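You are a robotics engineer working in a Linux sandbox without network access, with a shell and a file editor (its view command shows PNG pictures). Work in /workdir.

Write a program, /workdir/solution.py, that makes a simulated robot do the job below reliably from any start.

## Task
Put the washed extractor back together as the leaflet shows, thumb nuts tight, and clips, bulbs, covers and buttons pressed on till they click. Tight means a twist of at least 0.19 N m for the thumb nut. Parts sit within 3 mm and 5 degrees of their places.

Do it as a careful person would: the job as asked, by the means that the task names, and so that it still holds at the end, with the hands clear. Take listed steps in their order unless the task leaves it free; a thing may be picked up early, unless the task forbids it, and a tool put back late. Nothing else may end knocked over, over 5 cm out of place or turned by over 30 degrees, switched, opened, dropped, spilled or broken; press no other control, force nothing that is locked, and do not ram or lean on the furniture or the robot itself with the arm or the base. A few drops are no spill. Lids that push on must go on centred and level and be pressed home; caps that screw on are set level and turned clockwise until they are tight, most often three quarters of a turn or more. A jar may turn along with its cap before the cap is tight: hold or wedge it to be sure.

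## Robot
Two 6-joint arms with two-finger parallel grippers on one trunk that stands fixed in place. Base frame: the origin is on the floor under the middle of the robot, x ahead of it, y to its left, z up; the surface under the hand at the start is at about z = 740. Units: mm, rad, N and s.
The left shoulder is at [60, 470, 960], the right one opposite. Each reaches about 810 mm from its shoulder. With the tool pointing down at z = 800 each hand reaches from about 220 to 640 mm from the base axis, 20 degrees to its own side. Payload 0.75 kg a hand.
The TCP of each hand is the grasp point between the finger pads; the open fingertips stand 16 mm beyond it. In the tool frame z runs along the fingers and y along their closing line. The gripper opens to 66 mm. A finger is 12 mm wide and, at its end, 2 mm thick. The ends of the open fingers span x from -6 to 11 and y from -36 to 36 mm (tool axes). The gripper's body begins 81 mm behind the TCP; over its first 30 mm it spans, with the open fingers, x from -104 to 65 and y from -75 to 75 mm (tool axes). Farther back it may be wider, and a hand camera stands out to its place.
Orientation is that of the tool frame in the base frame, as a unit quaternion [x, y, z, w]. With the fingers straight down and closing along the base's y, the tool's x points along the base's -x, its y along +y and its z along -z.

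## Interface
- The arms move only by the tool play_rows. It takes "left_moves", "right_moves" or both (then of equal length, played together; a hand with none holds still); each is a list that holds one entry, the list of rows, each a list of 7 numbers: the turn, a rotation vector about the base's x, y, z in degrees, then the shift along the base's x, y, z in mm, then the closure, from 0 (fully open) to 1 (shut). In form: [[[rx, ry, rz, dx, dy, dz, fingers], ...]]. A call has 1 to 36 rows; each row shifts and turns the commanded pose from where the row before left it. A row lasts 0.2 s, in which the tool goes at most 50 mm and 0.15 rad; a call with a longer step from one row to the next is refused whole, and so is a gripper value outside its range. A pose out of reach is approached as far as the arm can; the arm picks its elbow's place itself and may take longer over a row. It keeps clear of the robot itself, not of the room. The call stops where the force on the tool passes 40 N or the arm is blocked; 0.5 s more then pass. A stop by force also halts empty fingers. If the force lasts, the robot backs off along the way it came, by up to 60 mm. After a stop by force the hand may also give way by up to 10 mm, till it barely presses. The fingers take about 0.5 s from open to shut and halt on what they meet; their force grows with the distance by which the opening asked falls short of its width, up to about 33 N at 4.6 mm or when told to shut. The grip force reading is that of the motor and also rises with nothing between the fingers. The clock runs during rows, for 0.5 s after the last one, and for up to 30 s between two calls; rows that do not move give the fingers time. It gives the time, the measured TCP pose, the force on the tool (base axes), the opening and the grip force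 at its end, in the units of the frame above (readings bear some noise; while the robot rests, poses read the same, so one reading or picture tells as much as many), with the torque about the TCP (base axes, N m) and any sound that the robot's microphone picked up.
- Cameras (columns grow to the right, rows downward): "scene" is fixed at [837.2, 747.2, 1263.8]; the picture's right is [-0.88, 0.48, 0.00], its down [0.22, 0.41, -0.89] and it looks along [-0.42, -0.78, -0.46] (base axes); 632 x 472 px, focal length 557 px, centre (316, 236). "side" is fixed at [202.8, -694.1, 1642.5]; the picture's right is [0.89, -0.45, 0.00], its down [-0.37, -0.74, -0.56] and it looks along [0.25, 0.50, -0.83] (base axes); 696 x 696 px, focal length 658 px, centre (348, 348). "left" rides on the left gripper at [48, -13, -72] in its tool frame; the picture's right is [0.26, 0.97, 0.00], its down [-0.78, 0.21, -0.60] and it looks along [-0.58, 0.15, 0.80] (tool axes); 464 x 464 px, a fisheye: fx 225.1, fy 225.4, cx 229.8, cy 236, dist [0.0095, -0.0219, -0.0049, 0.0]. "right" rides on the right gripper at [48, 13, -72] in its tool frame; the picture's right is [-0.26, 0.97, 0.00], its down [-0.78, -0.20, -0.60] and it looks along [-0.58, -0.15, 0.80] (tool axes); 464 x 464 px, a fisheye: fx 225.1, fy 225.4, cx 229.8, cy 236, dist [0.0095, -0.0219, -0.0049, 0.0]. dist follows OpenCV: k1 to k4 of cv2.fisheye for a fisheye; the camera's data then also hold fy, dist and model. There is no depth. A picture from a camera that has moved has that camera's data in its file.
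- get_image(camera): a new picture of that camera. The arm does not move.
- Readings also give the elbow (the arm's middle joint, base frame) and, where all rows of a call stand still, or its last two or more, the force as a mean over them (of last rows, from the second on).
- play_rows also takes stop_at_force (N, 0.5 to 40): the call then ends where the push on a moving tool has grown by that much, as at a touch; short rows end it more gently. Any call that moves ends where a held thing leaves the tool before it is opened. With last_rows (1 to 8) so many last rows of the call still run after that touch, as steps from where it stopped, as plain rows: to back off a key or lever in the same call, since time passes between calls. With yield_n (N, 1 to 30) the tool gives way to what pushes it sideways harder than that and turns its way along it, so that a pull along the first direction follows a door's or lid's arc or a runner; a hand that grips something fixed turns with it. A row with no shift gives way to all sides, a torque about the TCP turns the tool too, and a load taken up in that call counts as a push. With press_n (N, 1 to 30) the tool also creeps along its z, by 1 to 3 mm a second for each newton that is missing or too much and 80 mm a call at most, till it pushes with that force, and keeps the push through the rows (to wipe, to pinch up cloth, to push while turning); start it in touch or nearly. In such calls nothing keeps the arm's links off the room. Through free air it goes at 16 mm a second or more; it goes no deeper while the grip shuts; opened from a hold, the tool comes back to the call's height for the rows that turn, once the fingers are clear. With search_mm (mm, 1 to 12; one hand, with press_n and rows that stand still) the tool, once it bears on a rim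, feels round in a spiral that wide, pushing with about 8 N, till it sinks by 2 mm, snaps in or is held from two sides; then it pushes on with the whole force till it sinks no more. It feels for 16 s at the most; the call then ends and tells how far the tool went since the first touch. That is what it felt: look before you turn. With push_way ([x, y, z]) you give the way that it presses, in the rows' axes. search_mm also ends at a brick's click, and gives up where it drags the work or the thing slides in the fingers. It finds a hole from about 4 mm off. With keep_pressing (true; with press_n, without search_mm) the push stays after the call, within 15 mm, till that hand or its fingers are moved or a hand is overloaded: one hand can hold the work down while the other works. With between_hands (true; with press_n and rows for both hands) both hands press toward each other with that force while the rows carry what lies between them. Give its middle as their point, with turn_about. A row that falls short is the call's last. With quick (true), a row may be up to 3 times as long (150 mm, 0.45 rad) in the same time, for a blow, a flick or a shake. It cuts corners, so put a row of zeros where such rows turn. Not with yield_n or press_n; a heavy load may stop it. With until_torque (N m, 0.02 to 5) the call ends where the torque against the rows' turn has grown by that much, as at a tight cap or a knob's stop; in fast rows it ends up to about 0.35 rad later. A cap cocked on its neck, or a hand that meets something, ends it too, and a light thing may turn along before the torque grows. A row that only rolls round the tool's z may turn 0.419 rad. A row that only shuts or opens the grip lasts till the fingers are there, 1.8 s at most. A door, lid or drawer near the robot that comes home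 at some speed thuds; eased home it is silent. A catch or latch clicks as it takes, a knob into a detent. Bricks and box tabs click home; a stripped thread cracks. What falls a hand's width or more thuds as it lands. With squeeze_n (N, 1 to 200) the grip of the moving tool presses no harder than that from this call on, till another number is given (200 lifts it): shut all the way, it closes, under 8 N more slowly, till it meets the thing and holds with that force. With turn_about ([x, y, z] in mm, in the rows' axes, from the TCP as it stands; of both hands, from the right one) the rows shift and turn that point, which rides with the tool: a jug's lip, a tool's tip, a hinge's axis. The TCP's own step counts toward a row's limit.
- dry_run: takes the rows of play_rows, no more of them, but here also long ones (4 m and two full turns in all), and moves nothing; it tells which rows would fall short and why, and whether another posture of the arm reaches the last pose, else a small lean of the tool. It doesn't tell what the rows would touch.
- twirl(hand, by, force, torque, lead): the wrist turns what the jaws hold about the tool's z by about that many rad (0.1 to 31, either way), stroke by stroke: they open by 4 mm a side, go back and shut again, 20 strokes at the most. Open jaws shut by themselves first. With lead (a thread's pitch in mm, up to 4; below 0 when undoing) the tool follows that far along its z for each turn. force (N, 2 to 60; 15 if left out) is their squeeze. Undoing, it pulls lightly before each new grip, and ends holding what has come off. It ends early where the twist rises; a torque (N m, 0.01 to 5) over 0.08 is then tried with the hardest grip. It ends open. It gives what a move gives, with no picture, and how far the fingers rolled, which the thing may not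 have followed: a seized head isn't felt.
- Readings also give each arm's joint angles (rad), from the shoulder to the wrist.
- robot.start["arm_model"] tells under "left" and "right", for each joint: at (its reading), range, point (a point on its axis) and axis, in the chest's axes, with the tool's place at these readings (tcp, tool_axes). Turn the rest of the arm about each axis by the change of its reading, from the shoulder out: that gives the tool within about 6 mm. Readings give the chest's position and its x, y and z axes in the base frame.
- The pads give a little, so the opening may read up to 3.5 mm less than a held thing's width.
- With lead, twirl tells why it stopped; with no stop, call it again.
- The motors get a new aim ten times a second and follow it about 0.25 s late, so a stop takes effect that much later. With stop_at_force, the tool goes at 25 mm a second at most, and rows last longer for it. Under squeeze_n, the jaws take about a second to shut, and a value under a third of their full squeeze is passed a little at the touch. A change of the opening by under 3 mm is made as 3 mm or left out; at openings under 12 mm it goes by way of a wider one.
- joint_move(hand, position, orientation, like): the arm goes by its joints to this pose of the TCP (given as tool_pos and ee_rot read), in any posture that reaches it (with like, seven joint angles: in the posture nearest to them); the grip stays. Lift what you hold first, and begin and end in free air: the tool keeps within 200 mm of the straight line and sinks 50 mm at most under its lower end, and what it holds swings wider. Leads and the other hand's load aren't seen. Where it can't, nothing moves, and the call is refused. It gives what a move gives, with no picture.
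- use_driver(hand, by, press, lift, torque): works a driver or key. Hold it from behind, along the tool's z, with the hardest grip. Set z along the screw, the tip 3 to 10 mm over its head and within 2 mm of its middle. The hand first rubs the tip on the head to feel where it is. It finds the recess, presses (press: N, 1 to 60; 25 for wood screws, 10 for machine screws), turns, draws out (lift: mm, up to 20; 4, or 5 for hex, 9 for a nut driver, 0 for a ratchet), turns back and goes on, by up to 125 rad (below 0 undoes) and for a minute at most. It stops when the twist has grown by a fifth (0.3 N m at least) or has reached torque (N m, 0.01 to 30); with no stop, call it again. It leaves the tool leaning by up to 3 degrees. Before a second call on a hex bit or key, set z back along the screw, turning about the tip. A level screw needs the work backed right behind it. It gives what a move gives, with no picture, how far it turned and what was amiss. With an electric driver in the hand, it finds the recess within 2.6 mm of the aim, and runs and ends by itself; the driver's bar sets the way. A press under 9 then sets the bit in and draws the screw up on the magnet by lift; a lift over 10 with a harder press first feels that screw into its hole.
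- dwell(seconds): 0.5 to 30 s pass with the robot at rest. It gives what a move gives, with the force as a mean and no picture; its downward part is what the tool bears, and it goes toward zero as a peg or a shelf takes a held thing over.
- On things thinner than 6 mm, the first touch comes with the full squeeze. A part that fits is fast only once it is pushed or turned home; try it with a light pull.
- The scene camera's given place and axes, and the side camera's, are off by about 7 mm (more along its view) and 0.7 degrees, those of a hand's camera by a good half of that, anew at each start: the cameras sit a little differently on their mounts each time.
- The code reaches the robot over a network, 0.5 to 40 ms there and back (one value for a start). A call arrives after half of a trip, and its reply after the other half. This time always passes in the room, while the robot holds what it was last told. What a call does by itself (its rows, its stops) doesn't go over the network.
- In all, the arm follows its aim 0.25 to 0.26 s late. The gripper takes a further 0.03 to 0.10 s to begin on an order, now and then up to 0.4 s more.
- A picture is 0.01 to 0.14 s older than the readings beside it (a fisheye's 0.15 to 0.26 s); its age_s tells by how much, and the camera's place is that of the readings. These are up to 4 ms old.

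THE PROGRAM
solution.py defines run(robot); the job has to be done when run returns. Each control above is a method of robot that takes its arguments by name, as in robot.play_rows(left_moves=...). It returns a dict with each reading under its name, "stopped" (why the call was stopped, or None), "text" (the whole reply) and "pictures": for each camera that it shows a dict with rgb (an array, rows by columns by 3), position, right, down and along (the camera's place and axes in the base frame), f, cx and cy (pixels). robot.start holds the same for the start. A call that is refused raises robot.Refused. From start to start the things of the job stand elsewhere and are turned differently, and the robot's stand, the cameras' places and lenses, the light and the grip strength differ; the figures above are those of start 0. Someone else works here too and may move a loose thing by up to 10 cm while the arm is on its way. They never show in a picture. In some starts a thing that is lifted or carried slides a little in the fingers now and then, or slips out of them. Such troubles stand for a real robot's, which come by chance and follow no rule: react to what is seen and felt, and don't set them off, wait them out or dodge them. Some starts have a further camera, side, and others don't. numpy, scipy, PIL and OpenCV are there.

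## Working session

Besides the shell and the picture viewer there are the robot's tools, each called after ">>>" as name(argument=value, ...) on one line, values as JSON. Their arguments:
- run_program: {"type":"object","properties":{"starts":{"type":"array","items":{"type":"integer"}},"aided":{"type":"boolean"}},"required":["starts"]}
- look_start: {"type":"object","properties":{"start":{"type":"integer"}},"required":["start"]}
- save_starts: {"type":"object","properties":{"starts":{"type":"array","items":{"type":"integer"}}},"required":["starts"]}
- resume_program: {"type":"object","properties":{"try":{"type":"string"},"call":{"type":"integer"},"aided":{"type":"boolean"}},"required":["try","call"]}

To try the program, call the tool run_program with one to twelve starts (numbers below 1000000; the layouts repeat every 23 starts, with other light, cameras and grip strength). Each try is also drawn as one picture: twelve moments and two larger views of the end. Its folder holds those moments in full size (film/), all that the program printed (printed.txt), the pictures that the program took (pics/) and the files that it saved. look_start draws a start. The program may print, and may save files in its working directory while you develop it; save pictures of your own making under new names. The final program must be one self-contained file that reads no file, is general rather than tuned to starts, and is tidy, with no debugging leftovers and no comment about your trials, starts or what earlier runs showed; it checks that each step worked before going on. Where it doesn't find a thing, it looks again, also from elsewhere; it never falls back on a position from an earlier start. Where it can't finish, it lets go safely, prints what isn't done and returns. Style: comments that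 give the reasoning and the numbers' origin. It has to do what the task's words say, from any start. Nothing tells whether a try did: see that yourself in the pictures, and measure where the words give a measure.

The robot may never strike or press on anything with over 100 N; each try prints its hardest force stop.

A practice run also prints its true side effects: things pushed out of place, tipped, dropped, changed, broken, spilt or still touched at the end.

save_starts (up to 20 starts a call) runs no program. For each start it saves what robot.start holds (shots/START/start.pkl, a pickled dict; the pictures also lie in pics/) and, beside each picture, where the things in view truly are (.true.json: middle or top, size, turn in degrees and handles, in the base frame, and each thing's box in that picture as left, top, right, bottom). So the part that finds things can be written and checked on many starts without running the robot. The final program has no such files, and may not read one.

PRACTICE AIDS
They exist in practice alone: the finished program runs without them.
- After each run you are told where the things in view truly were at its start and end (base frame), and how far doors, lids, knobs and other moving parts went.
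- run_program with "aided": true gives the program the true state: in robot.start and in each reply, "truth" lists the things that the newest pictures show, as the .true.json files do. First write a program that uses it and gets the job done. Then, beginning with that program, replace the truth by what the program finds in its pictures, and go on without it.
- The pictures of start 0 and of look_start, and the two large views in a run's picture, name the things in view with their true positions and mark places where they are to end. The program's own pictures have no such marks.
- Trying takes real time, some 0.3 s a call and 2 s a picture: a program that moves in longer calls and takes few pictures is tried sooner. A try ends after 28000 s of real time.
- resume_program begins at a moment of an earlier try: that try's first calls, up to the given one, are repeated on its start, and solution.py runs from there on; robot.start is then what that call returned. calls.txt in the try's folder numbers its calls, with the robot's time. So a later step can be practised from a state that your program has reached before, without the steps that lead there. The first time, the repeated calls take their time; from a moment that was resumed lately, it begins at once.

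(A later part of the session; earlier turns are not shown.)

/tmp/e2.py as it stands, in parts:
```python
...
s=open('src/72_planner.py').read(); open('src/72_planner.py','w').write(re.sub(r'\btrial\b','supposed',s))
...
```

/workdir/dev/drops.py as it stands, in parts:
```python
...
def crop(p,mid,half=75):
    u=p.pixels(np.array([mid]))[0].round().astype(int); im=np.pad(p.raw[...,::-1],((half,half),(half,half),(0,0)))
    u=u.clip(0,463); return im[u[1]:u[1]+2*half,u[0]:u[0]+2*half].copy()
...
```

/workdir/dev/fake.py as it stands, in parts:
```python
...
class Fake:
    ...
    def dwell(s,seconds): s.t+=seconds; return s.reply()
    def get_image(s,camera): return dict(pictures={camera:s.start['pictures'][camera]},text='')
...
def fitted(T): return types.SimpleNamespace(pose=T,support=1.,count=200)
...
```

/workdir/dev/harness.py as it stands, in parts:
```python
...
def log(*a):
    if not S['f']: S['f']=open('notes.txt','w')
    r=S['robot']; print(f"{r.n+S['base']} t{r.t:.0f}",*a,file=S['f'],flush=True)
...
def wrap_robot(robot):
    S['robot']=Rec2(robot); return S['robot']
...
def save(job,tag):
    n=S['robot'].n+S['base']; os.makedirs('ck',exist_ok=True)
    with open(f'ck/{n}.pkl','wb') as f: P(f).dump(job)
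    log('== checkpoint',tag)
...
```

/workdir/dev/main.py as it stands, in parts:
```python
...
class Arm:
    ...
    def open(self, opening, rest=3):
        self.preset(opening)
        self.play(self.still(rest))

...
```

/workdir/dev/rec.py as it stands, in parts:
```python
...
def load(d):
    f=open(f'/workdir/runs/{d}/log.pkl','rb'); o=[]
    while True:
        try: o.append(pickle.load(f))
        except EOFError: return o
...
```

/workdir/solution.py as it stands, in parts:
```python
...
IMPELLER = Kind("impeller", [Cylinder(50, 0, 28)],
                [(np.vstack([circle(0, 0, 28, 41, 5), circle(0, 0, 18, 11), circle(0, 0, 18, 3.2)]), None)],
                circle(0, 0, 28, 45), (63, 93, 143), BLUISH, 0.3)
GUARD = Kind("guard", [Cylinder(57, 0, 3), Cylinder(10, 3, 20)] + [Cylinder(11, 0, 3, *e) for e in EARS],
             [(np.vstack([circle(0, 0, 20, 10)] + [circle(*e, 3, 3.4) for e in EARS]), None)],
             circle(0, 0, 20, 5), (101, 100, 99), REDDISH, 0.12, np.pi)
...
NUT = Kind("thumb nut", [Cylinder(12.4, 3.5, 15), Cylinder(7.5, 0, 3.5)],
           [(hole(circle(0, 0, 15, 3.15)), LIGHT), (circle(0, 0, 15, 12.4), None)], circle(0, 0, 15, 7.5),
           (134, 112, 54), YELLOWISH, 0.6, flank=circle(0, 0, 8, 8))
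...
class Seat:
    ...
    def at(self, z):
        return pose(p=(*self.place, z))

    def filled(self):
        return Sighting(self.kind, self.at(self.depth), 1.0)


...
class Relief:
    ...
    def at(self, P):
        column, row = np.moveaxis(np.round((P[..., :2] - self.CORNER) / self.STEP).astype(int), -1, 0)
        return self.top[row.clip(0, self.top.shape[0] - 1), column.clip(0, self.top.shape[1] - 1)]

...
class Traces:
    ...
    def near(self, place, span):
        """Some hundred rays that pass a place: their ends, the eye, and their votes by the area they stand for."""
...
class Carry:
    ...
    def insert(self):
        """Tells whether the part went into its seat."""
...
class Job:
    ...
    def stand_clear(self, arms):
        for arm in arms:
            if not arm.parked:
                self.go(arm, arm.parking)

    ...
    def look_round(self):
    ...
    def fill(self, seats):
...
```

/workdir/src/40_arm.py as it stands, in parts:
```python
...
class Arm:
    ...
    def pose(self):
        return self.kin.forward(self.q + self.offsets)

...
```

View /workdir/v/end0.png

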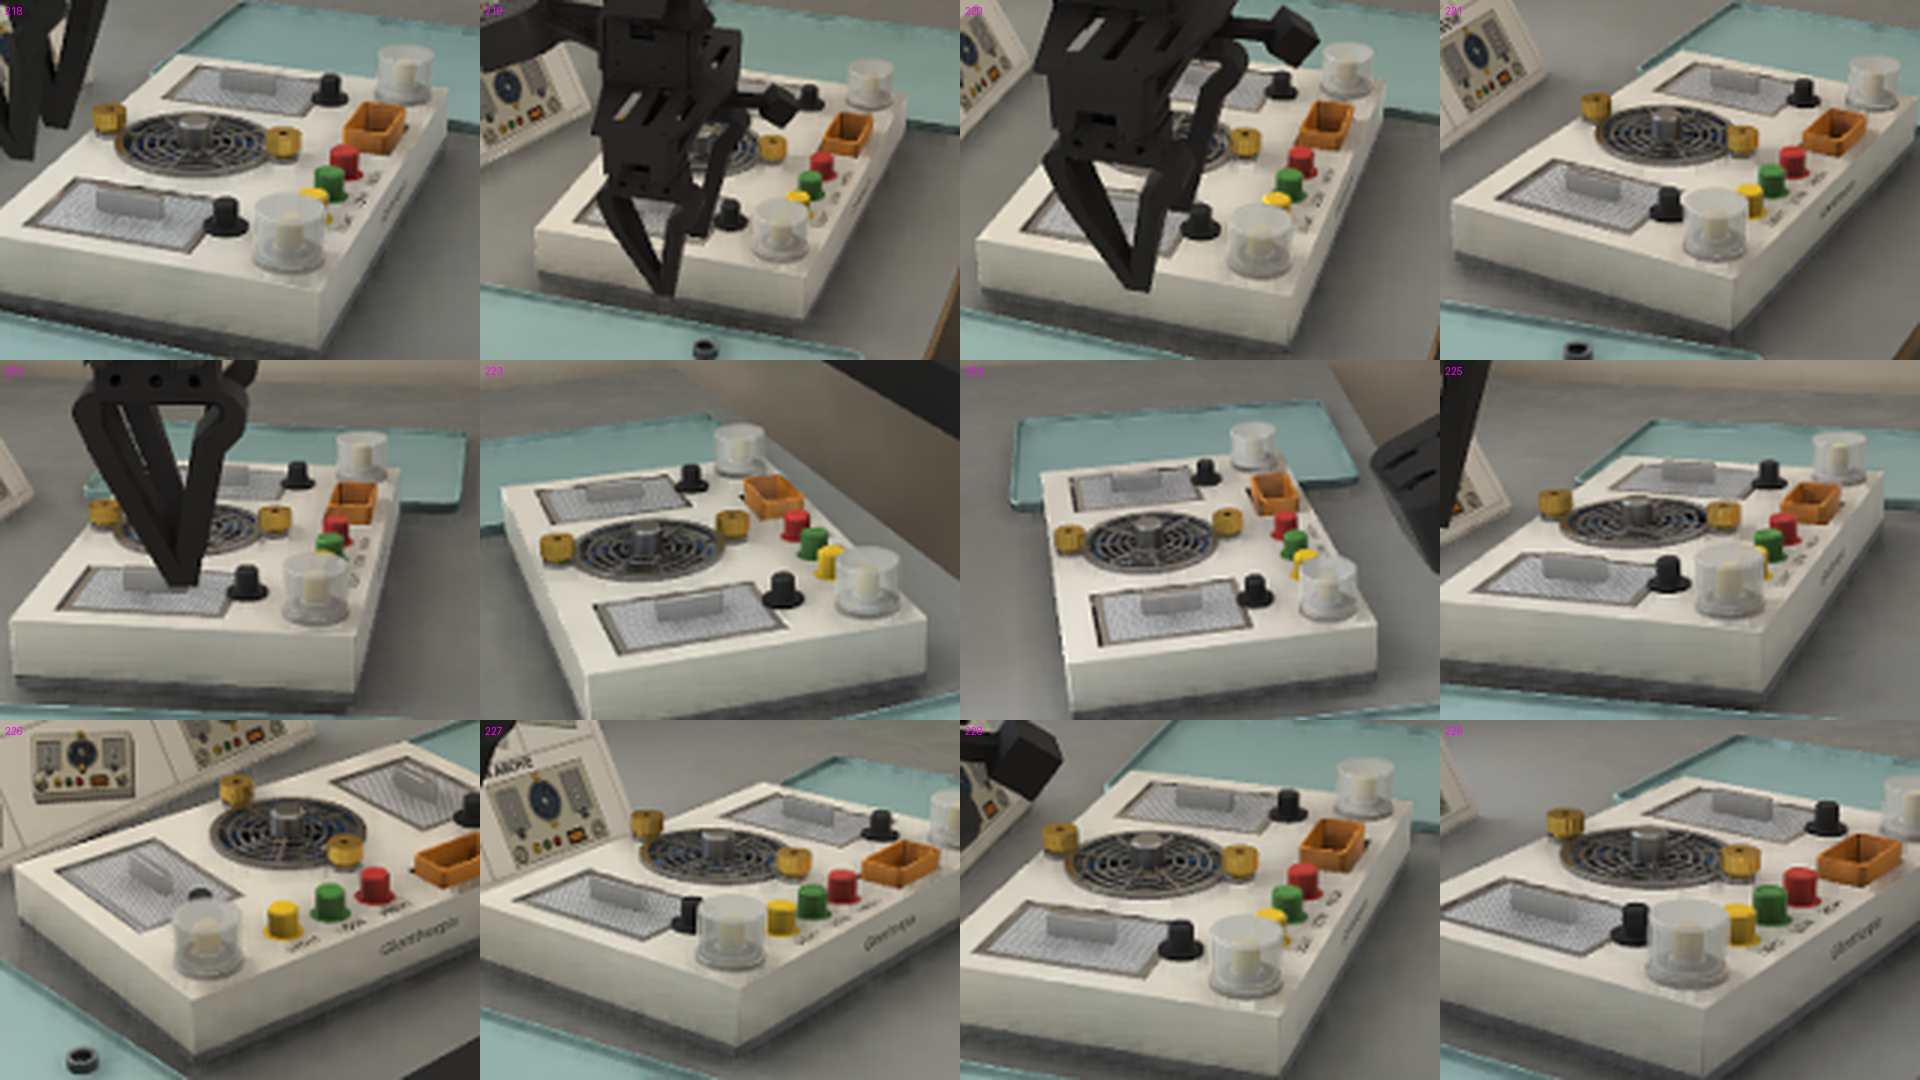

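```bash
cd /workdir; python3 - <<'E'
from PIL import Image, ImageDraw
import glob
ims=[]
for n in (222,226):
    P=sorted(glob.glob(f'runs/033_start{n}/pics/*.png'),key=lambda f:int(f.split('/')[-1].split('_')[0]))
    ims.append(Image.open(P[-1]).convert('RGB').resize((600,600)))
ims.append(Image.open(sorted(glob.glob('runs/033_start226/film/11_*.png'))[0]).convert('RGB').crop((150,60,500,300)).resize((875,600)))
M=Image.new('RGB',(2075,600)); x=0
for im in ims: M.paste(im,(x,0)); x+=im.width
M.save('v/end1.png')
E
grep -n "robot.start\|\.start\[" src/*.py | cut -c1-200; cat dev/harness.py; tail -5 runs/032_start218/calls.txt; sed -n '/^class Scene/,/^def /p' src/65_scene.py
```

```text
src/40_arm.py:27:        start = robot.start
src/60_survey.py:7:    pictures = [arm.develop(Picture(robot.start["pictures"][arm.name]), 20) for arm in arms]
"""dev only: notes, overlays, checkpoints"""
import os; os.environ['OPENBLAS_NUM_THREADS']='1'
import sys,pickle,glob,time,traceback,itertools; sys.path.insert(0,'/workdir/dev')
import main
from main import *
from rec import Rec
cv2.setNumThreads(1); np.set_printoptions(precision=1,suppress=True,linewidth=220)
S=dict(robot=None,f=None,n=0,base=0)
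def fmt(v):
    if isinstance(v,np.ndarray):
        if v.shape==(6,): v=v/[1,1,1,DEG,DEG,DEG]
        return '['+' '.join(f'{x:.1f}' for x in v.ravel())+']'
    return f'{v:.2f}' if isinstance(v,(float,np.floating)) else str(v)
def log(*a):
    if not S['f']: S['f']=open('notes.txt','w')
    r=S['robot']; print(f"{r.n+S['base']} t{r.t:.0f}",*a,file=S['f'],flush=True)
def note(arm,picture,tag,part=None,body_pose=None,**kw):
    if 'truth' in kw:
        T=kw.pop('truth'); r=S['robot']
        if r.truth is not None:
            if picture is None: r.get_image(camera=arm.name)
            c=[t for t in r.truth if norm(np.array(t['centre'][:2])-T[:2,3])<14 and (not part or part[0].name.split()[-1] in t['name']) and (part or 'nut' in t['name'])]
            kw['true']=' '.join(f"{t['centre']} y{t.get('yaw')} t{t.get('tilt')}".replace('.0','').replace(', ',',') for t in c)
    log(arm.name[0] if arm else '-',tag,part[0].name if part else '',' '.join(f'{k}={fmt(v)}' for k,v in kw.items()))
    if picture is not None:
        im=cv2.resize(picture.raw[...,::-1],None,fx=2,fy=2,interpolation=cv2.INTER_CUBIC)
        def dots(P,col):
            if len(P):
                for u in picture.pixels(P[:,:3]): cv2.circle(im,tuple(((u+.5)*2-.5).round().astype(int)),1,col,-1)
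        if part and part[1] is not None:
            for E,t in part[0].edges(picture)(part[1]): dots(apply(part[1],E[:,:3]),(0,0,255))
        if body_pose is not None:
            P=apply(body_pose,TOP_EDGES[:,:3]); dots(P[picture.sees(P)],(0,200,0))
        os.makedirs('o',exist_ok=True); cv2.imwrite(f"o/{S['robot'].n+S['base']:04d}_{tag}.jpg",im)
Sighting.upended=False; Sighting.surety=0.0; main.note=note; main.print=lambda *a:None
class Rec2(Rec):
    def __getattr__(s,name):
        call=Rec.__getattr__(s,name)
        def c(**kw):
            r=call(**kw)
            if name!='get_image':
                ex=[l for l in r['text'].split('\n') if l.strip() and not l.startswith(('time_s','left_','right_','chest','left joints','right joints','stops so far'))]
                if ex: log('   >',' | '.join(ex).replace('; the commanded pose is now the measured one','').replace(' tool went since the first touch','')[:300])
            return r
        return c
def wrap_robot(robot):
    S['robot']=Rec2(robot); return S['robot']
KINDS={k.name:k for k in COUNTS}
class P(pickle.Pickler):
    def persistent_id(s,o):
        if isinstance(o,Kind): return ('kind',o.name)
        if isinstance(o,Rec): return ('robot',)
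        if isinstance(o,Seat): return ('seat',[x for st in STEPS for x in st].index(o))
class U(pickle.Unpickler):
    def persistent_load(s,i): return KINDS[i[1]] if i[0]=='kind' else S['robot'] if i[0]=='robot' else [x for st in STEPS for x in st][i[1]]
def save(job,tag):
    n=S['robot'].n+S['base']; os.makedirs('ck',exist_ok=True)
    with open(f'ck/{n}.pkl','wb') as f: P(f).dump(job)
    log('== checkpoint',tag)
def restore(run,n):
    S['base']=n; return U(open(f'/workdir/runs/{run}/ck/{n}.pkl','rb')).load()
def full(robot,job=None):
    """the whole job, going on after a step that fails"""
    if job is None:
        robot=wrap_robot(robot); job=Job(robot); job.look_round(); sc=job.scene
        log('survey',len(sc.loose),sc.body[:2,3].round(),[(p.kind.name,p.pose[:2,3].round().tolist(),round(float(p.merit),2)) for p in sc.loose if p.merit<.6],[k.name for k in sc.missing()])
    sc=job.scene; bad=[]
    for seats in job.to_do:
        if not seats: continue
        save(job,seats[0].kind.name)
        try: job.fill(seats)
        except Exception as e:
            log('FAILED',e if isinstance(e,GiveUp) else traceback.format_exc()); bad.append(str(e)[:60])
            for a in job.arms:
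                if a.closure==1: a.open(min(66,a.width+12)); a.line(raised(a.pose,35))
            for s in seats:
                P=[p for p in sc.loose if p.kind is s.kind]
                if P: sc.loose.remove(min(P,key=lambda p:norm(p.pose[:3,3]-(sc.body@s.at(0))[:3,3])))
                sc.fitted.append(Sighting(s.kind,s.at(s.depth),1))
            seats.clear()
    save(job,'end')
    try: job.tidy_up()
    except Exception as e: log('FAILED',traceback.format_exc()); bad.append('back')
    job.stand_clear(job.arms); log('END',bad); print('END',bad)
789 1270.0 s get_image
790 1271.4 s play_rows
791 1272.5 s dwell
792 1272.5 s get_image
793 1277.0 s play_rows
```

View /workdir/v/end1.png

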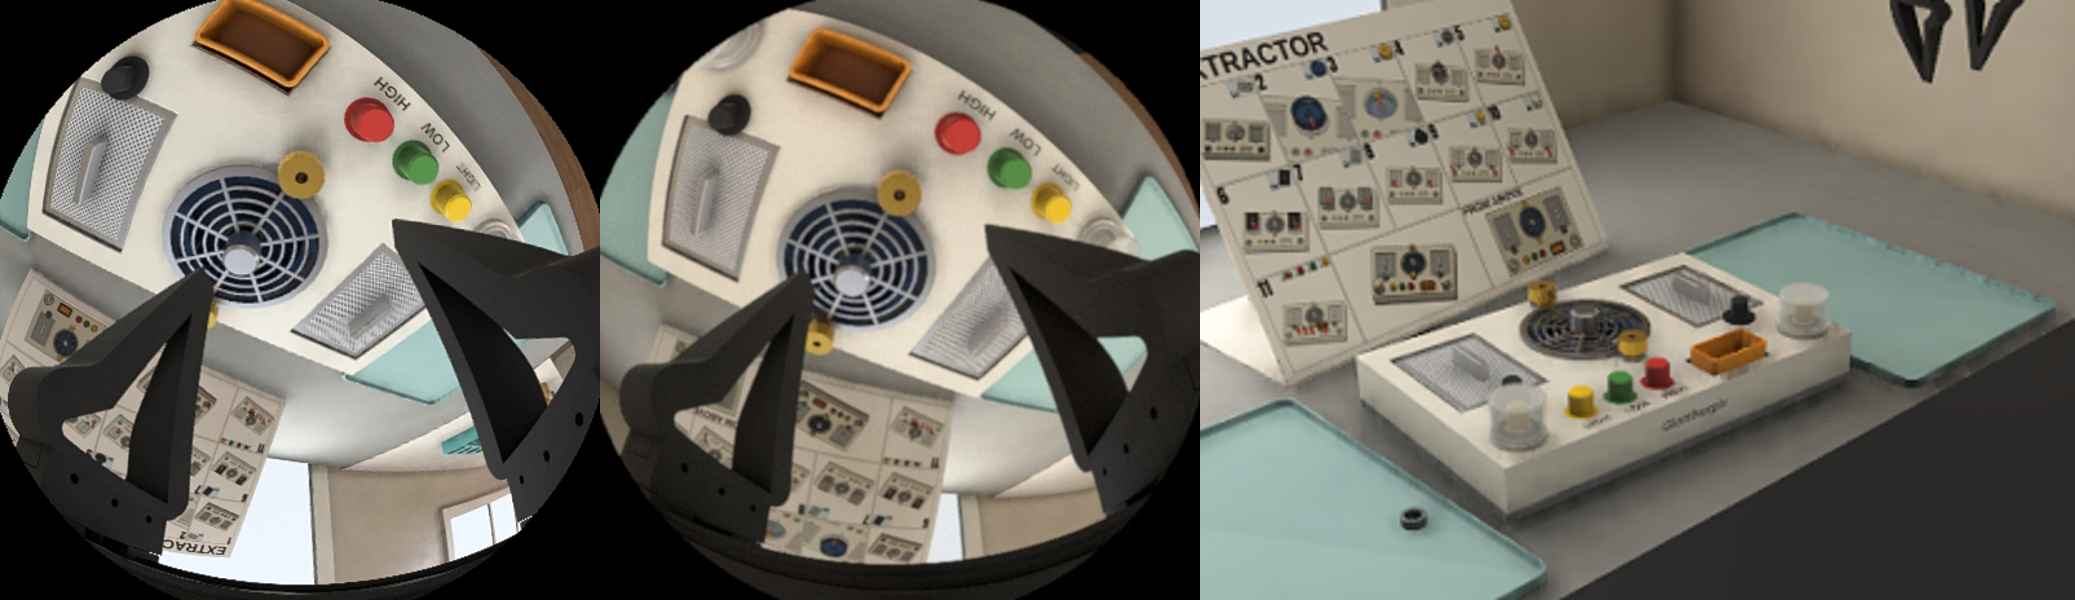

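```bash
cd /workdir; sed -n 18,60p src/40_arm.py; sed -n 1,60p src/60_survey.py; cat dev/rec.py; sed -n '/^class Scene/,/^def look_at_all/p' src/65_scene.py | head -60; ls shots | tr '\n' ' '
```

```text
def both_fingers(points, opening):
    one = points + [0, opening / 2, 0]
    return one, one * [1, -1, 1]


class Arm:
    def __init__(self, robot, name):
        self.robot, self.name, self.side = robot, name, 1 if name == "left" else -1
        start = robot.start
        self.kin = Kinematics(start["arm_model"][name], np.array(start["chest position"]).round())
        self.offsets = np.zeros(6)  # true joint angles less the read ones
        self.slack = np.zeros(6)  # where in its dead band each joint's command stands
        self.load = np.zeros(6)  # how much farther it stands, to make the tool push
        self.closure, self.sounds = 0.0, ""
        self.failed = []  # tool poses at which something went wrong
        self.cast = np.ones(3, np.float32)
        heading = self.side * 5 * DEG  # parked high over its own side, out of the other arm's way
        self.parking = pose(tool_axes(heading, 0), self.kin.shoulder + 330 * toward(heading) + 30 * UP)
        self.read(start)
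        self.given_mount = inverse(self.kin.forward(self.q)) @ Picture(start["pictures"][name]).given
        self.mount = self.given_mount.copy()  # the camera's true pose in the tool frame

    def read(self, reply):
        name = self.name
        self.q = self.kin.solve(pose(Rotation.from_quat(reply[name + "_ee_rot"]).as_matrix(), reply[name + "_tool_pos"]))
        self.width = reply[name + "_width"]
        self.force = np.array(reply[name + "_wrist_force"])
        self.reply = reply
        for heard in re.findall("heard:.*", reply["text"]):  # a push fit snaps as it takes and pops as it comes loose
            self.sounds += "".join(re.findall("snap|pop", heard))

    @property
    def pose(self):
        return self.kin.forward(self.q + self.offsets)

    @property
    def dropped(self):
        return "left the tool" in (self.reply["stopped"] or "")

    @property
    def fell_short(self):
        """A row that is out of reach ends its call."""
# ----------------------------------------------------------------------------------------------
# The first look round
# ----------------------------------------------------------------------------------------------

def locate_body(arms, robot):
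    """A first pose of the body, good to a few centimetres."""
    pictures = [arm.develop(Picture(robot.start["pictures"][arm.name]), 20) for arm in arms]
    fits = [search_body(p, body_guesses(p)) for p in pictures]
    for arm in arms:
        arm.park()
    elsewhere = [(arm, y) for y in (60, 260) for arm in arms]
    while not any(fit.support > 0.6 and fit.count > 150 for fit in fits):
        if not elsewhere:
            return None
        arm, y = elsewhere.pop(0)
        arm.swing(pose(tool_axes(0, 15 * DEG), (400, arm.side * y, 1000)))
        picture = arm.develop(arm.look(), 20)
        fits = [search_body(picture, body_guesses(picture))]
        arm.park()
    best = max(fits, key=lambda fit: fit.support ** 3 * fit.count).pose
    return pose(rot_z(yaw_of(best)), [*best[:2, 3], TABLE + BODY_HEIGHT])


def survey_poses(arm, body):
    """In along the near part of the arm's side, round the body with the wrist turned every way
    (which tells the joints' offsets apart), and to and fro over the middle and the far part."""
    side, z = arm.side, TABLE + 180
    near = [pose(tool_axes(side * heading * DEG, 0), (390, side * y, z)) for y, heading in ((570, 0), (380, -15), (190, 15), (20, -20))]
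    aim, over = body[:3, 3] + [-10, side * 50, 0], []
    for turn, tilt, height in ((85, 12, 120), (40, 35, 110), (0, -8, 150), (-40, 35, 110), (-85, 12, 120)):
        heading = arm.kin.bearing(aim) + side * turn * DEG
        over.append(pose(tool_axes(heading, tilt * DEG), aim + height * (UP - 0.7 * np.tan(tilt * DEG) * toward(heading))))
    spots = [(body[0, 3] + 100, side * body[1, 3] + 70, 26), (520, 230, 12), (510, 410, 10), (510, 590, 10), (650, 540, 28), (640, 330, 28)]
    far = [pose(tool_axes(arm.kin.bearing((x, side * y)), tilt * DEG), (x, side * y, z)) for x, y, tilt in spots]
    return [arm.within_reach(T) for T in near + over + far]


def body_views(pictures, body, rough):
    """The body's pose in the camera for each picture that shows much of it from near by."""
    views = []
    for arm, picture in pictures:
        if arm.develop(picture).sees(apply(body, TOP_EDGES[:, :3])).sum() < 200 or norm(gap(picture.pose, body)[:3]) > 400:
            continue
        guesses = [body]
        if rough:
            guesses += [T for T in body_guesses(picture) if norm(gap(T, body) * [1, 1, 1, 300, 300, 300]) < 150]
        fit = search_body(picture, guesses)
        if fit.support > 0.75 and fit.count > 150:
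            views.append((arm, picture, inverse(picture.pose) @ fit.pose))
    return views


def survey(arms, body):
    """Pictures of the whole table; they also calibrate the arms. Gives them and the body's pose."""
    pictures, fingers = [], {}
    for arm in arms:
        own = []
        for T in survey_poses(arm, body):
            arm.swing(T)
            own.append(arm.look())
import pickle,time,numpy as np
class Rec:
    """logging proxy: replies (without pixels) go to log.pkl, one pickle per call"""
    def __init__(s,robot,echo=False):
        s.r=robot; s.start=robot.start; s.Refused=robot.Refused; s.f=open('log.pkl','wb'); s.n=0; s.echo=echo; s.truth=robot.start.get('truth'); s.t=0; s.tag=''
        pickle.dump(('start',{},robot.start,''),s.f)
    def __getattr__(s,name):
        def call(**kw):
            r=getattr(s.r,name)(**kw); s.n+=1; s.t=r.get('time_s',s.t)
            if r.get('truth'): s.truth=r['truth']
            pickle.dump((name,kw,{k:v for k,v in r.items() if k!="text" or name!="get_image"},s.tag),s.f); s.f.flush()
            if name!='get_image':
                ex=[l for l in r['text'].split('\n') if not l.startswith(('time_s','left_','right_','chest','left joints','right joints'))]
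                if ex and s.echo: print(f'   [{s.n} {name} t={s.t}]',' | '.join(ex))
            return r
        return call
def load(d):
    f=open(f'/workdir/runs/{d}/log.pkl','rb'); o=[]
    while True:
        try: o.append(pickle.load(f))
        except EOFError: return o
class Replay:
    """gives the logged replies in order, whatever is asked"""
    def __init__(s,run):
        s.L=load(run); s.start=s.L[0][2]; s.i=0; s.Refused=RuntimeError; s.tag=''
    def __getattr__(s,name):
        def call(**kw):
            s.i+=1
            while s.L[s.i][0]!=name: s.i+=1
            return s.L[s.i][2]
        return call
    def things(s):
        out={}
        for n,kw,r,t in s.L[:s.i+1]:
            for t in r.get('truth') or []: out[(t['name'],tuple(t['centre']))]=t
        return list(out.values())
0 1 10 11 12 13 14 15 16 17 18 19 2 20 21 22 3 4 5 6 7 8 9 
```

>>> save_starts(starts=[218])

```text
shots/218: start.pkl, pics/000_scene.true.json, pics/000_right.true.json, pics/000_left.true.json, pics/000_side.true.json
```

```bash
cd /workdir; cmp solution.py data/final_033.py && cat > dev/t218.py <<'E'
import sys; sys.path.insert(0,'/workdir/dev')
from harness import *
def run(robot):
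    s0=pickle.load(open('/workdir/shots/218/start.pkl','rb'))
    robot=wrap_robot(robot)
    start=dict(s0); start.update(robot.dwell(seconds=0.5))
    start['pictures']={c:robot.get_image(camera=c)['pictures'][c] for c in ('left','right')}
    start['arm_model']=s0['arm_model']; robot.start=start
    job=Job(robot); job.look_round(); sc=job.scene
    log('survey',sc.body[:2,3].round(),[(p.kind.name,p.pose[:3,3].round().tolist(),round(float(p.merit),2)) for p in sc.loose])
    sc.loose=[p for p in sc.loose if p.kind not in (IMPELLER,GUARD,NUT)]
    for seats in job.to_do[:3]:
        sc.fitted+=[s.filled() for s in seats]; seats.clear()
    studs=job.to_do[3]; near=min(studs,key=lambda s:(sc.body@s.at(0))[0,3])
    sc.fitted.append(near.filled()); studs.remove(near)
    job.search_from=np.array([460.,298,750])
    try: job.fill(studs); print('nut is on')
    except GiveUp as e: print('gave up',e)
    job.stand_clear(job.arms)
E
cp dev/t218.py solution.py; grep -n "^STEPS" -A14 src/*.py | cut -c1-200; grep -n "def look" -A12 src/40_arm.py
```

```text
src/75_steps.py:23:STEPS = [[Seat(IMPELLER, FAN, 0, -36, lifts=(0, 8, 16))],
src/75_steps.py-24-         [Seat(NUT, FAN, -6, -12.5, -18.5)],
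src/75_steps.py-25-         [GUARD_SEAT],
src/75_steps.py-26-         [Seat(NUT, stud, 14, 9, 3) for stud in STUDS],
src/75_steps.py-27-         [Seat(CHARCOAL, well, 0, -32.5, lifts=(0, 10, 20)) for well in WELLS],
src/75_steps.py-28-         [Seat(GREASE, well, 0, -7) for well in WELLS],
src/75_steps.py-29-         [Seat(CLIP, peg, 11, 1, 0) for peg in PEGS],
src/75_steps.py-30-         [Seat(BULB, socket, 9, 1, 0) for socket in SOCKETS],
src/75_steps.py-31-         [Seat(COVER, socket, 6, 1, 0) for socket in SOCKETS],
src/75_steps.py-32-         [Seat(CUP, POCKET, 0, -18)],
src/75_steps.py-33-         *([Seat(BUTTONS[colour], disc, 11, 1, 0)] for colour, disc in DISCS.items())]
src/75_steps.py-34-CLICKING = (CLIP, BULB, COVER, *BUTTONS.values())
src/75_steps.py-35-
src/75_steps.py-36-
65:    def look(self):
66-        self.read(self.robot.dwell(seconds=0.6))  # a picture is up to 0.26 s old, and the arm creeps on after a move
67-        return self.develop(Picture(self.robot.get_image(camera=self.name)["pictures"][self.name]))
68-
69-    def develop(self, picture, margin=2):
70-        """Give a picture its true pose and strike out the fingers, with a margin in pixels."""
71-        if not hasattr(picture, "q"):
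72-            picture.q, picture.width = self.kin.solve(picture.given @ inverse(self.given_mount)), self.width
73-        picture.tool = self.kin.forward(picture.q + self.offsets)
74-        picture.pose, picture.cast = picture.tool @ self.mount, self.cast
75-        covered = np.zeros_like(picture.disc)
76-        covered[415:] = 1  # the gripper's rail
77-        for piece in (*both_fingers(BLADE, picture.width), *both_fingers(KNUCKLE, picture.width)):
```

>>> resume_program(try="032_start218", call=793)

```text
start 218: the program ran to its end; ended at 1889 s after 418 calls; force stops 1, the hardest at 40 N; side effects: none; picture: runs/035_start218/film.png
truly, at the start (base frame, mm): countertop extractor middle [472.0, 65.0, 773.0], turned -87.0 degrees; fan impeller middle [364.0, 447.0, 758.0], turned 101.0 degrees; fan guard middle [402.0, -327.0, 754.0], turned -89.0 degrees; charcoal filter middle [570.0, 450.0, 755.0], turned -90.0 degrees; grease filter middle [570.0, 335.0, 755.0], turned -90.0 degrees; charcoal filter middle [583.0, -212.0, 755.0], turned -89.0 degrees; grease filter middle [585.0, -327.0, 755.0], turned -89.0 degrees; grease cup middle [478.0, 603.0, 756.0], turned 57.0 degrees; thumb nut middle [470.0, 360.0, 751.0], turned -90.0 degrees; thumb nut middle [458.0, -228.0, 751.0], turned -99.0 degrees; thumb nut middle [267.0, -207.0, 747.0], turned -61.0 degrees; filter clip middle [304.0, 221.0, 749.0], turned -166.0 degrees; plug-in bulb middle [490.0, 455.0, 752.0], turned 137.0 degrees; lamp cover middle [320.0, 345.0, 761.0], turned 27.0 degrees; filter clip middle [305.0, -56.0, 749.0], turned -58.0 degrees; plug-in bulb middle [298.0, 113.0, 748.0], turned 112.0 degrees
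truly, at the end (base frame, mm): countertop extractor middle [469.0, 71.0, 773.0], turned -88.0 degrees; fan impeller middle [501.0, 73.0, 770.0], turned 132.0 degrees; fan guard middle [502.0, 72.0, 802.0], turned -88.0 degrees; charcoal filter middle [570.0, 450.0, 755.0], turned -90.0 degrees; grease filter middle [570.0, 335.0, 755.0], turned -90.0 degrees; charcoal filter middle [583.0, -212.0, 755.0], turned -89.0 degrees; grease filter middle [585.0, -327.0, 755.0], turned -89.0 degrees; grease cup middle [478.0, 603.0, 756.0], turned 57.0 degrees; thumb nut middle [501.0, 72.0, 781.0], turned -145.0 degrees; thumb nut middle [436.0, 70.0, 803.0], turned -167.0 degrees; thumb nut middle [566.0, 74.0, 803.0], turned -165.0 degrees; filter clip middle [304.0, 221.0, 749.0], turned -166.0 degrees; plug-in bulb middle [487.0, 452.0, 752.0], turned -133.0 degrees; lamp cover middle [320.0, 345.0, 761.0], turned 27.0 degrees; filter clip middle [305.0, -56.0, 749.0], turned -58.0 degrees; plug-in bulb middle [298.0, 113.0, 748.0], turned 112.0 degrees
nut is on
```

```bash
cd /workdir; cp data/final_033.py solution.py; cut -c1-170 runs/035_start218/notes.txt | grep -v " stroke\| free\| inspect\| body \| lower" | head -70
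```

```text
99 t1398 survey [467.  73.] [('grease filter', [587.0, -326.0, 743.0], 0.99), ('grease filter', [568.0, 335.0, 743.0], 0.97), ('clip', [304.0, -56.0, 740.0], 1.0), ('clip
102 t1432 - search  found=[]
108 t1438 - fallen thumb nut worth=1.07 merit=0.88 at=[454.6 300.3 755.4] lean=89.97
108 t1438 l MOVE thumb nut at=[454.9 292.8 755.4] tilts=[-38.0 52.0] cost=327.26 to=[310.0 0.0 740.0]
111 t1451 l find thumb nut merit=0.66 moved=[-0.3 -0.4 -3.7 1.1 0.1 0.0]
114 t1454 l find thumb nut merit=0.63 moved=[-0.4 0.6 0.4 2.8 -0.0 0.0]
118 t1458 l grip  off=[-0.2 2.1 0.5 -0.8 0.1 0.1] missed=1.00 width=24.00 want=24.80
122 t1468 l sight thumb nut held=0.87 slid=[-0.6 -0.0 -1.1 0.1 -0.7 -0.2] w=23.80
123 t1470    > left hand out of reach, approached as far as the arm can: row 3 (row 3: the arm would meet the robot's body; short by 9.0 mm and 0.0 rad)
124 t1470    > left hand out of reach, approached as far as the arm can: row 1 (row 1: the arm would meet the robot's body; short by 5.0 mm and 0.0 rad)
125 t1471    > left hand out of reach, approached as far as the arm can: row 1 (row 1: the arm would meet the robot's body; short by 7.0 mm and 0.0 rad)
126 t1472    > left hand out of reach, approached as far as the arm can: row 1 (row 1: the arm would meet the robot's body; short by 7.0 mm and 0.0 rad)
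126 t1472 l rest  off=[-14.1 -1.2 -12.6 -0.2 -0.6 -0.0] lean=[-0.1 0.7 0.2]
127 t1473    > the left wrist leant on something, up to 4 N
127 t1473 l eased  F=[-0.5 -1.2 1.3]
128 t1474    > the left wrist leant on something, up to 5 N
129 t1475 l rose  off=[4.4 3.0 -8.0]
129 t1475 l MOVE thumb nut at=[309.1 -1.3 740.0] tilts=[21.0 21.0] cost=99.12 to=seat
132 t1480 l find thumb nut merit=1.00 moved=[-0.9 -0.6 -0.7 -0.0 0.0 -0.0]
135 t1483 l find thumb nut merit=0.99 moved=[-0.0 0.1 0.2 -0.1 0.1 0.0]
138 t1487 l grip  off=[1.5 -0.3 0.9 0.2 -0.6 -0.3] missed=1.39 width=23.60 want=24.60
142 t1492 l sight thumb nut held=0.98 slid=[-1.0 0.2 -0.1 -0.1 0.5 0.2] w=23.60
146 t1496 l sight thumb nut held=0.98 slid=[-0.0 0.0 0.0 -0.2 0.0 0.2] w=23.60
150 t1500 l offered  at=[0.4 -0.3 16.3] bias=[0.0 0.0 0.0]
153 t1519    > the left: [1.3, -1.2, -2.1]
155 t1521 l searched  at=[1.9 1.5 8.4]
157 t1523 l eased  F=[-1.3 0.9 -1.4]
159 t1526 l rose  off=[-2.9 1.1 -7.2]
161 t1527 l SWEEP  tilt=27 by=90.00 cost=75.15
172 t1542 l pushed  after=[-0.4 1.4 1.9] F=[-8.6 5.5 6.6]
185 t1559 l pushed  after=[-0.9 0.4 -1.4] F=[-9.7 6.0 4.7]
414 t1881 l eased  F=[-2.2 2.0 2.1]
416 t1883 l rose  off=[-3.4 2.1 -15.5]
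417 t1884 l TIGHT  turned=6.25 firm=3 misses=0 z=3.90
```

```bash
cd /workdir; cmp solution.py data/final_033.py && echo restored; grep -c -i "stopped\|force stop" runs/035_start218/notes.txt; grep -H "leant" runs/02[4-9]_*/notes.txt runs/03*/notes.txt | sed 's#runs/##; s#/notes.txt##' | cut -c1-170 | head -40; echo; grep -H "   >" runs/02[89]_*/notes.txt | grep -i "force\|blocked" | sed 's#runs/##; s#/notes.txt##' | cut -c1-200 | head -30
```

```text
restored
0
035_start218:127 t1473    > the left wrist leant on something, up to 4 N
035_start218:128 t1474    > the left wrist leant on something, up to 5 N

028_start165:1360 t1917    > stopped in row 1 (left hand): the arm was blocked
028_start165:1362 t1918    > stopped in row 1 (left hand): the arm was blocked
028_start165:1363 t1920    > stopped in row 3 (left hand): the arm was blocked
028_start165:1364 t1921    > stopped in row 3 (left hand): the arm was blocked
028_start165:1365 t1923    > stopped in row 3 (left hand): the arm was blocked
028_start165:1366 t1924    > stopped in row 3 (left hand): the arm was blocked
028_start165:1367 t1926    > stopped in row 3 (left hand): the arm was blocked
028_start165:1368 t1927    > stopped in row 3 (left hand): the arm was blocked
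028_start165:1369 t1929    > stopped in row 3 (left hand): the arm was blocked
028_start165:1370 t1930    > stopped in row 3 (left hand): the arm was blocked
028_start165:1371 t1932    > stopped in row 3 (left hand): the arm was blocked
028_start165:1372 t1933    > stopped in row 3 (left hand): the arm was blocked
028_start165:1373 t1934    > stopped in row 3 (left hand): the arm was blocked
028_start165:1374 t1936    > stopped in row 3 (left hand): the arm was blocked
028_start165:1375 t1937    > stopped in row 3 (left hand): the arm was blocked
028_start165:1376 t1939    > stopped in row 3 (left hand): the arm was blocked
028_start165:1377 t1940    > stopped in row 3 (left hand): the arm was blocked
028_start165:1378 t1942    > stopped in row 3 (left hand): the arm was blocked
028_start165:1379 t1943    > stopped in row 3 (left hand): the arm was blocked
028_start165:1380 t1945    > stopped in row 3 (left hand): the arm was blocked
028_start165:1381 t1946    > stopped in row 3 (left hand): the arm was blocked
028_start165:1382 t1948    > stopped in row 3 (left hand): the arm was blocked
028_start165:1383 t1949    > stopped in row 3 (left hand): the arm was blocked
028_start165:1384 t1951    > stopped in row 3 (left hand): the arm was blocked
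028_start165:1385 t1952    > stopped in row 3 (left hand): the arm was blocked
028_start165:1386 t1954    > stopped in row 3 (left hand): the arm was blocked
028_start165:1387 t1955    > stopped in row 3 (left hand): the arm was blocked
028_start165:1388 t1956    > stopped in row 3 (left hand): the arm was blocked
028_start165:1389 t1958    > stopped in row 3 (left hand): the arm was blocked
028_start165:1390 t1959    > stopped in row 3 (left hand): the arm was blocked
```

```bash
cd /workdir; cmp solution.py runs/033_start229/solution.py && echo "identical to the tested file"; grep -n -i -E "\bnote\(|[^.]open\(|pickle|imread|imwrite|truth|trial|earlier run|start [0-9]|TODO|debug" solution.py | cut -c1-140; grep -n -E "^(import|from) " solution.py; sed -n 1,22p solution.py; wc -l solution.py
```

```text
identical to the tested file
1107:    def open(self, opening, rest=3):
2688:    def reopen(self, kind, place):
2721:                self.reopen(BULB, seat.place)
13:import copy
14:import dataclasses
15:import functools
16:import itertools
17:import re
19:import cv2
20:import numpy as np
21:from scipy.optimize import least_squares
22:from scipy.spatial.transform import Rotation
"""Put the washed extractor together as its leaflet shows.

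The hand cameras survey the table; the same pictures tell by how much the arms' readings are off.
Then, in the leaflet's order, each part is picked up, stood up or handed on by way of the table if
need be, and sighted in the fingers together with its seat. Push fits are pressed till they click,
nuts are turned down till they are tight, and each step is checked before the next. A part that
has been moved or has slipped out is looked for anew. If far seats are out of reach, the extractor
is pulled nearer for the while and slid back at the end.

Units are mm, N and radians, unless a name or a comment says degrees.
"""

import copy
import dataclasses
import functools
import itertools
import re

import cv2
import numpy as np
from scipy.optimize import least_squares
from scipy.spatial.transform import Rotation
2833 solution.py
```

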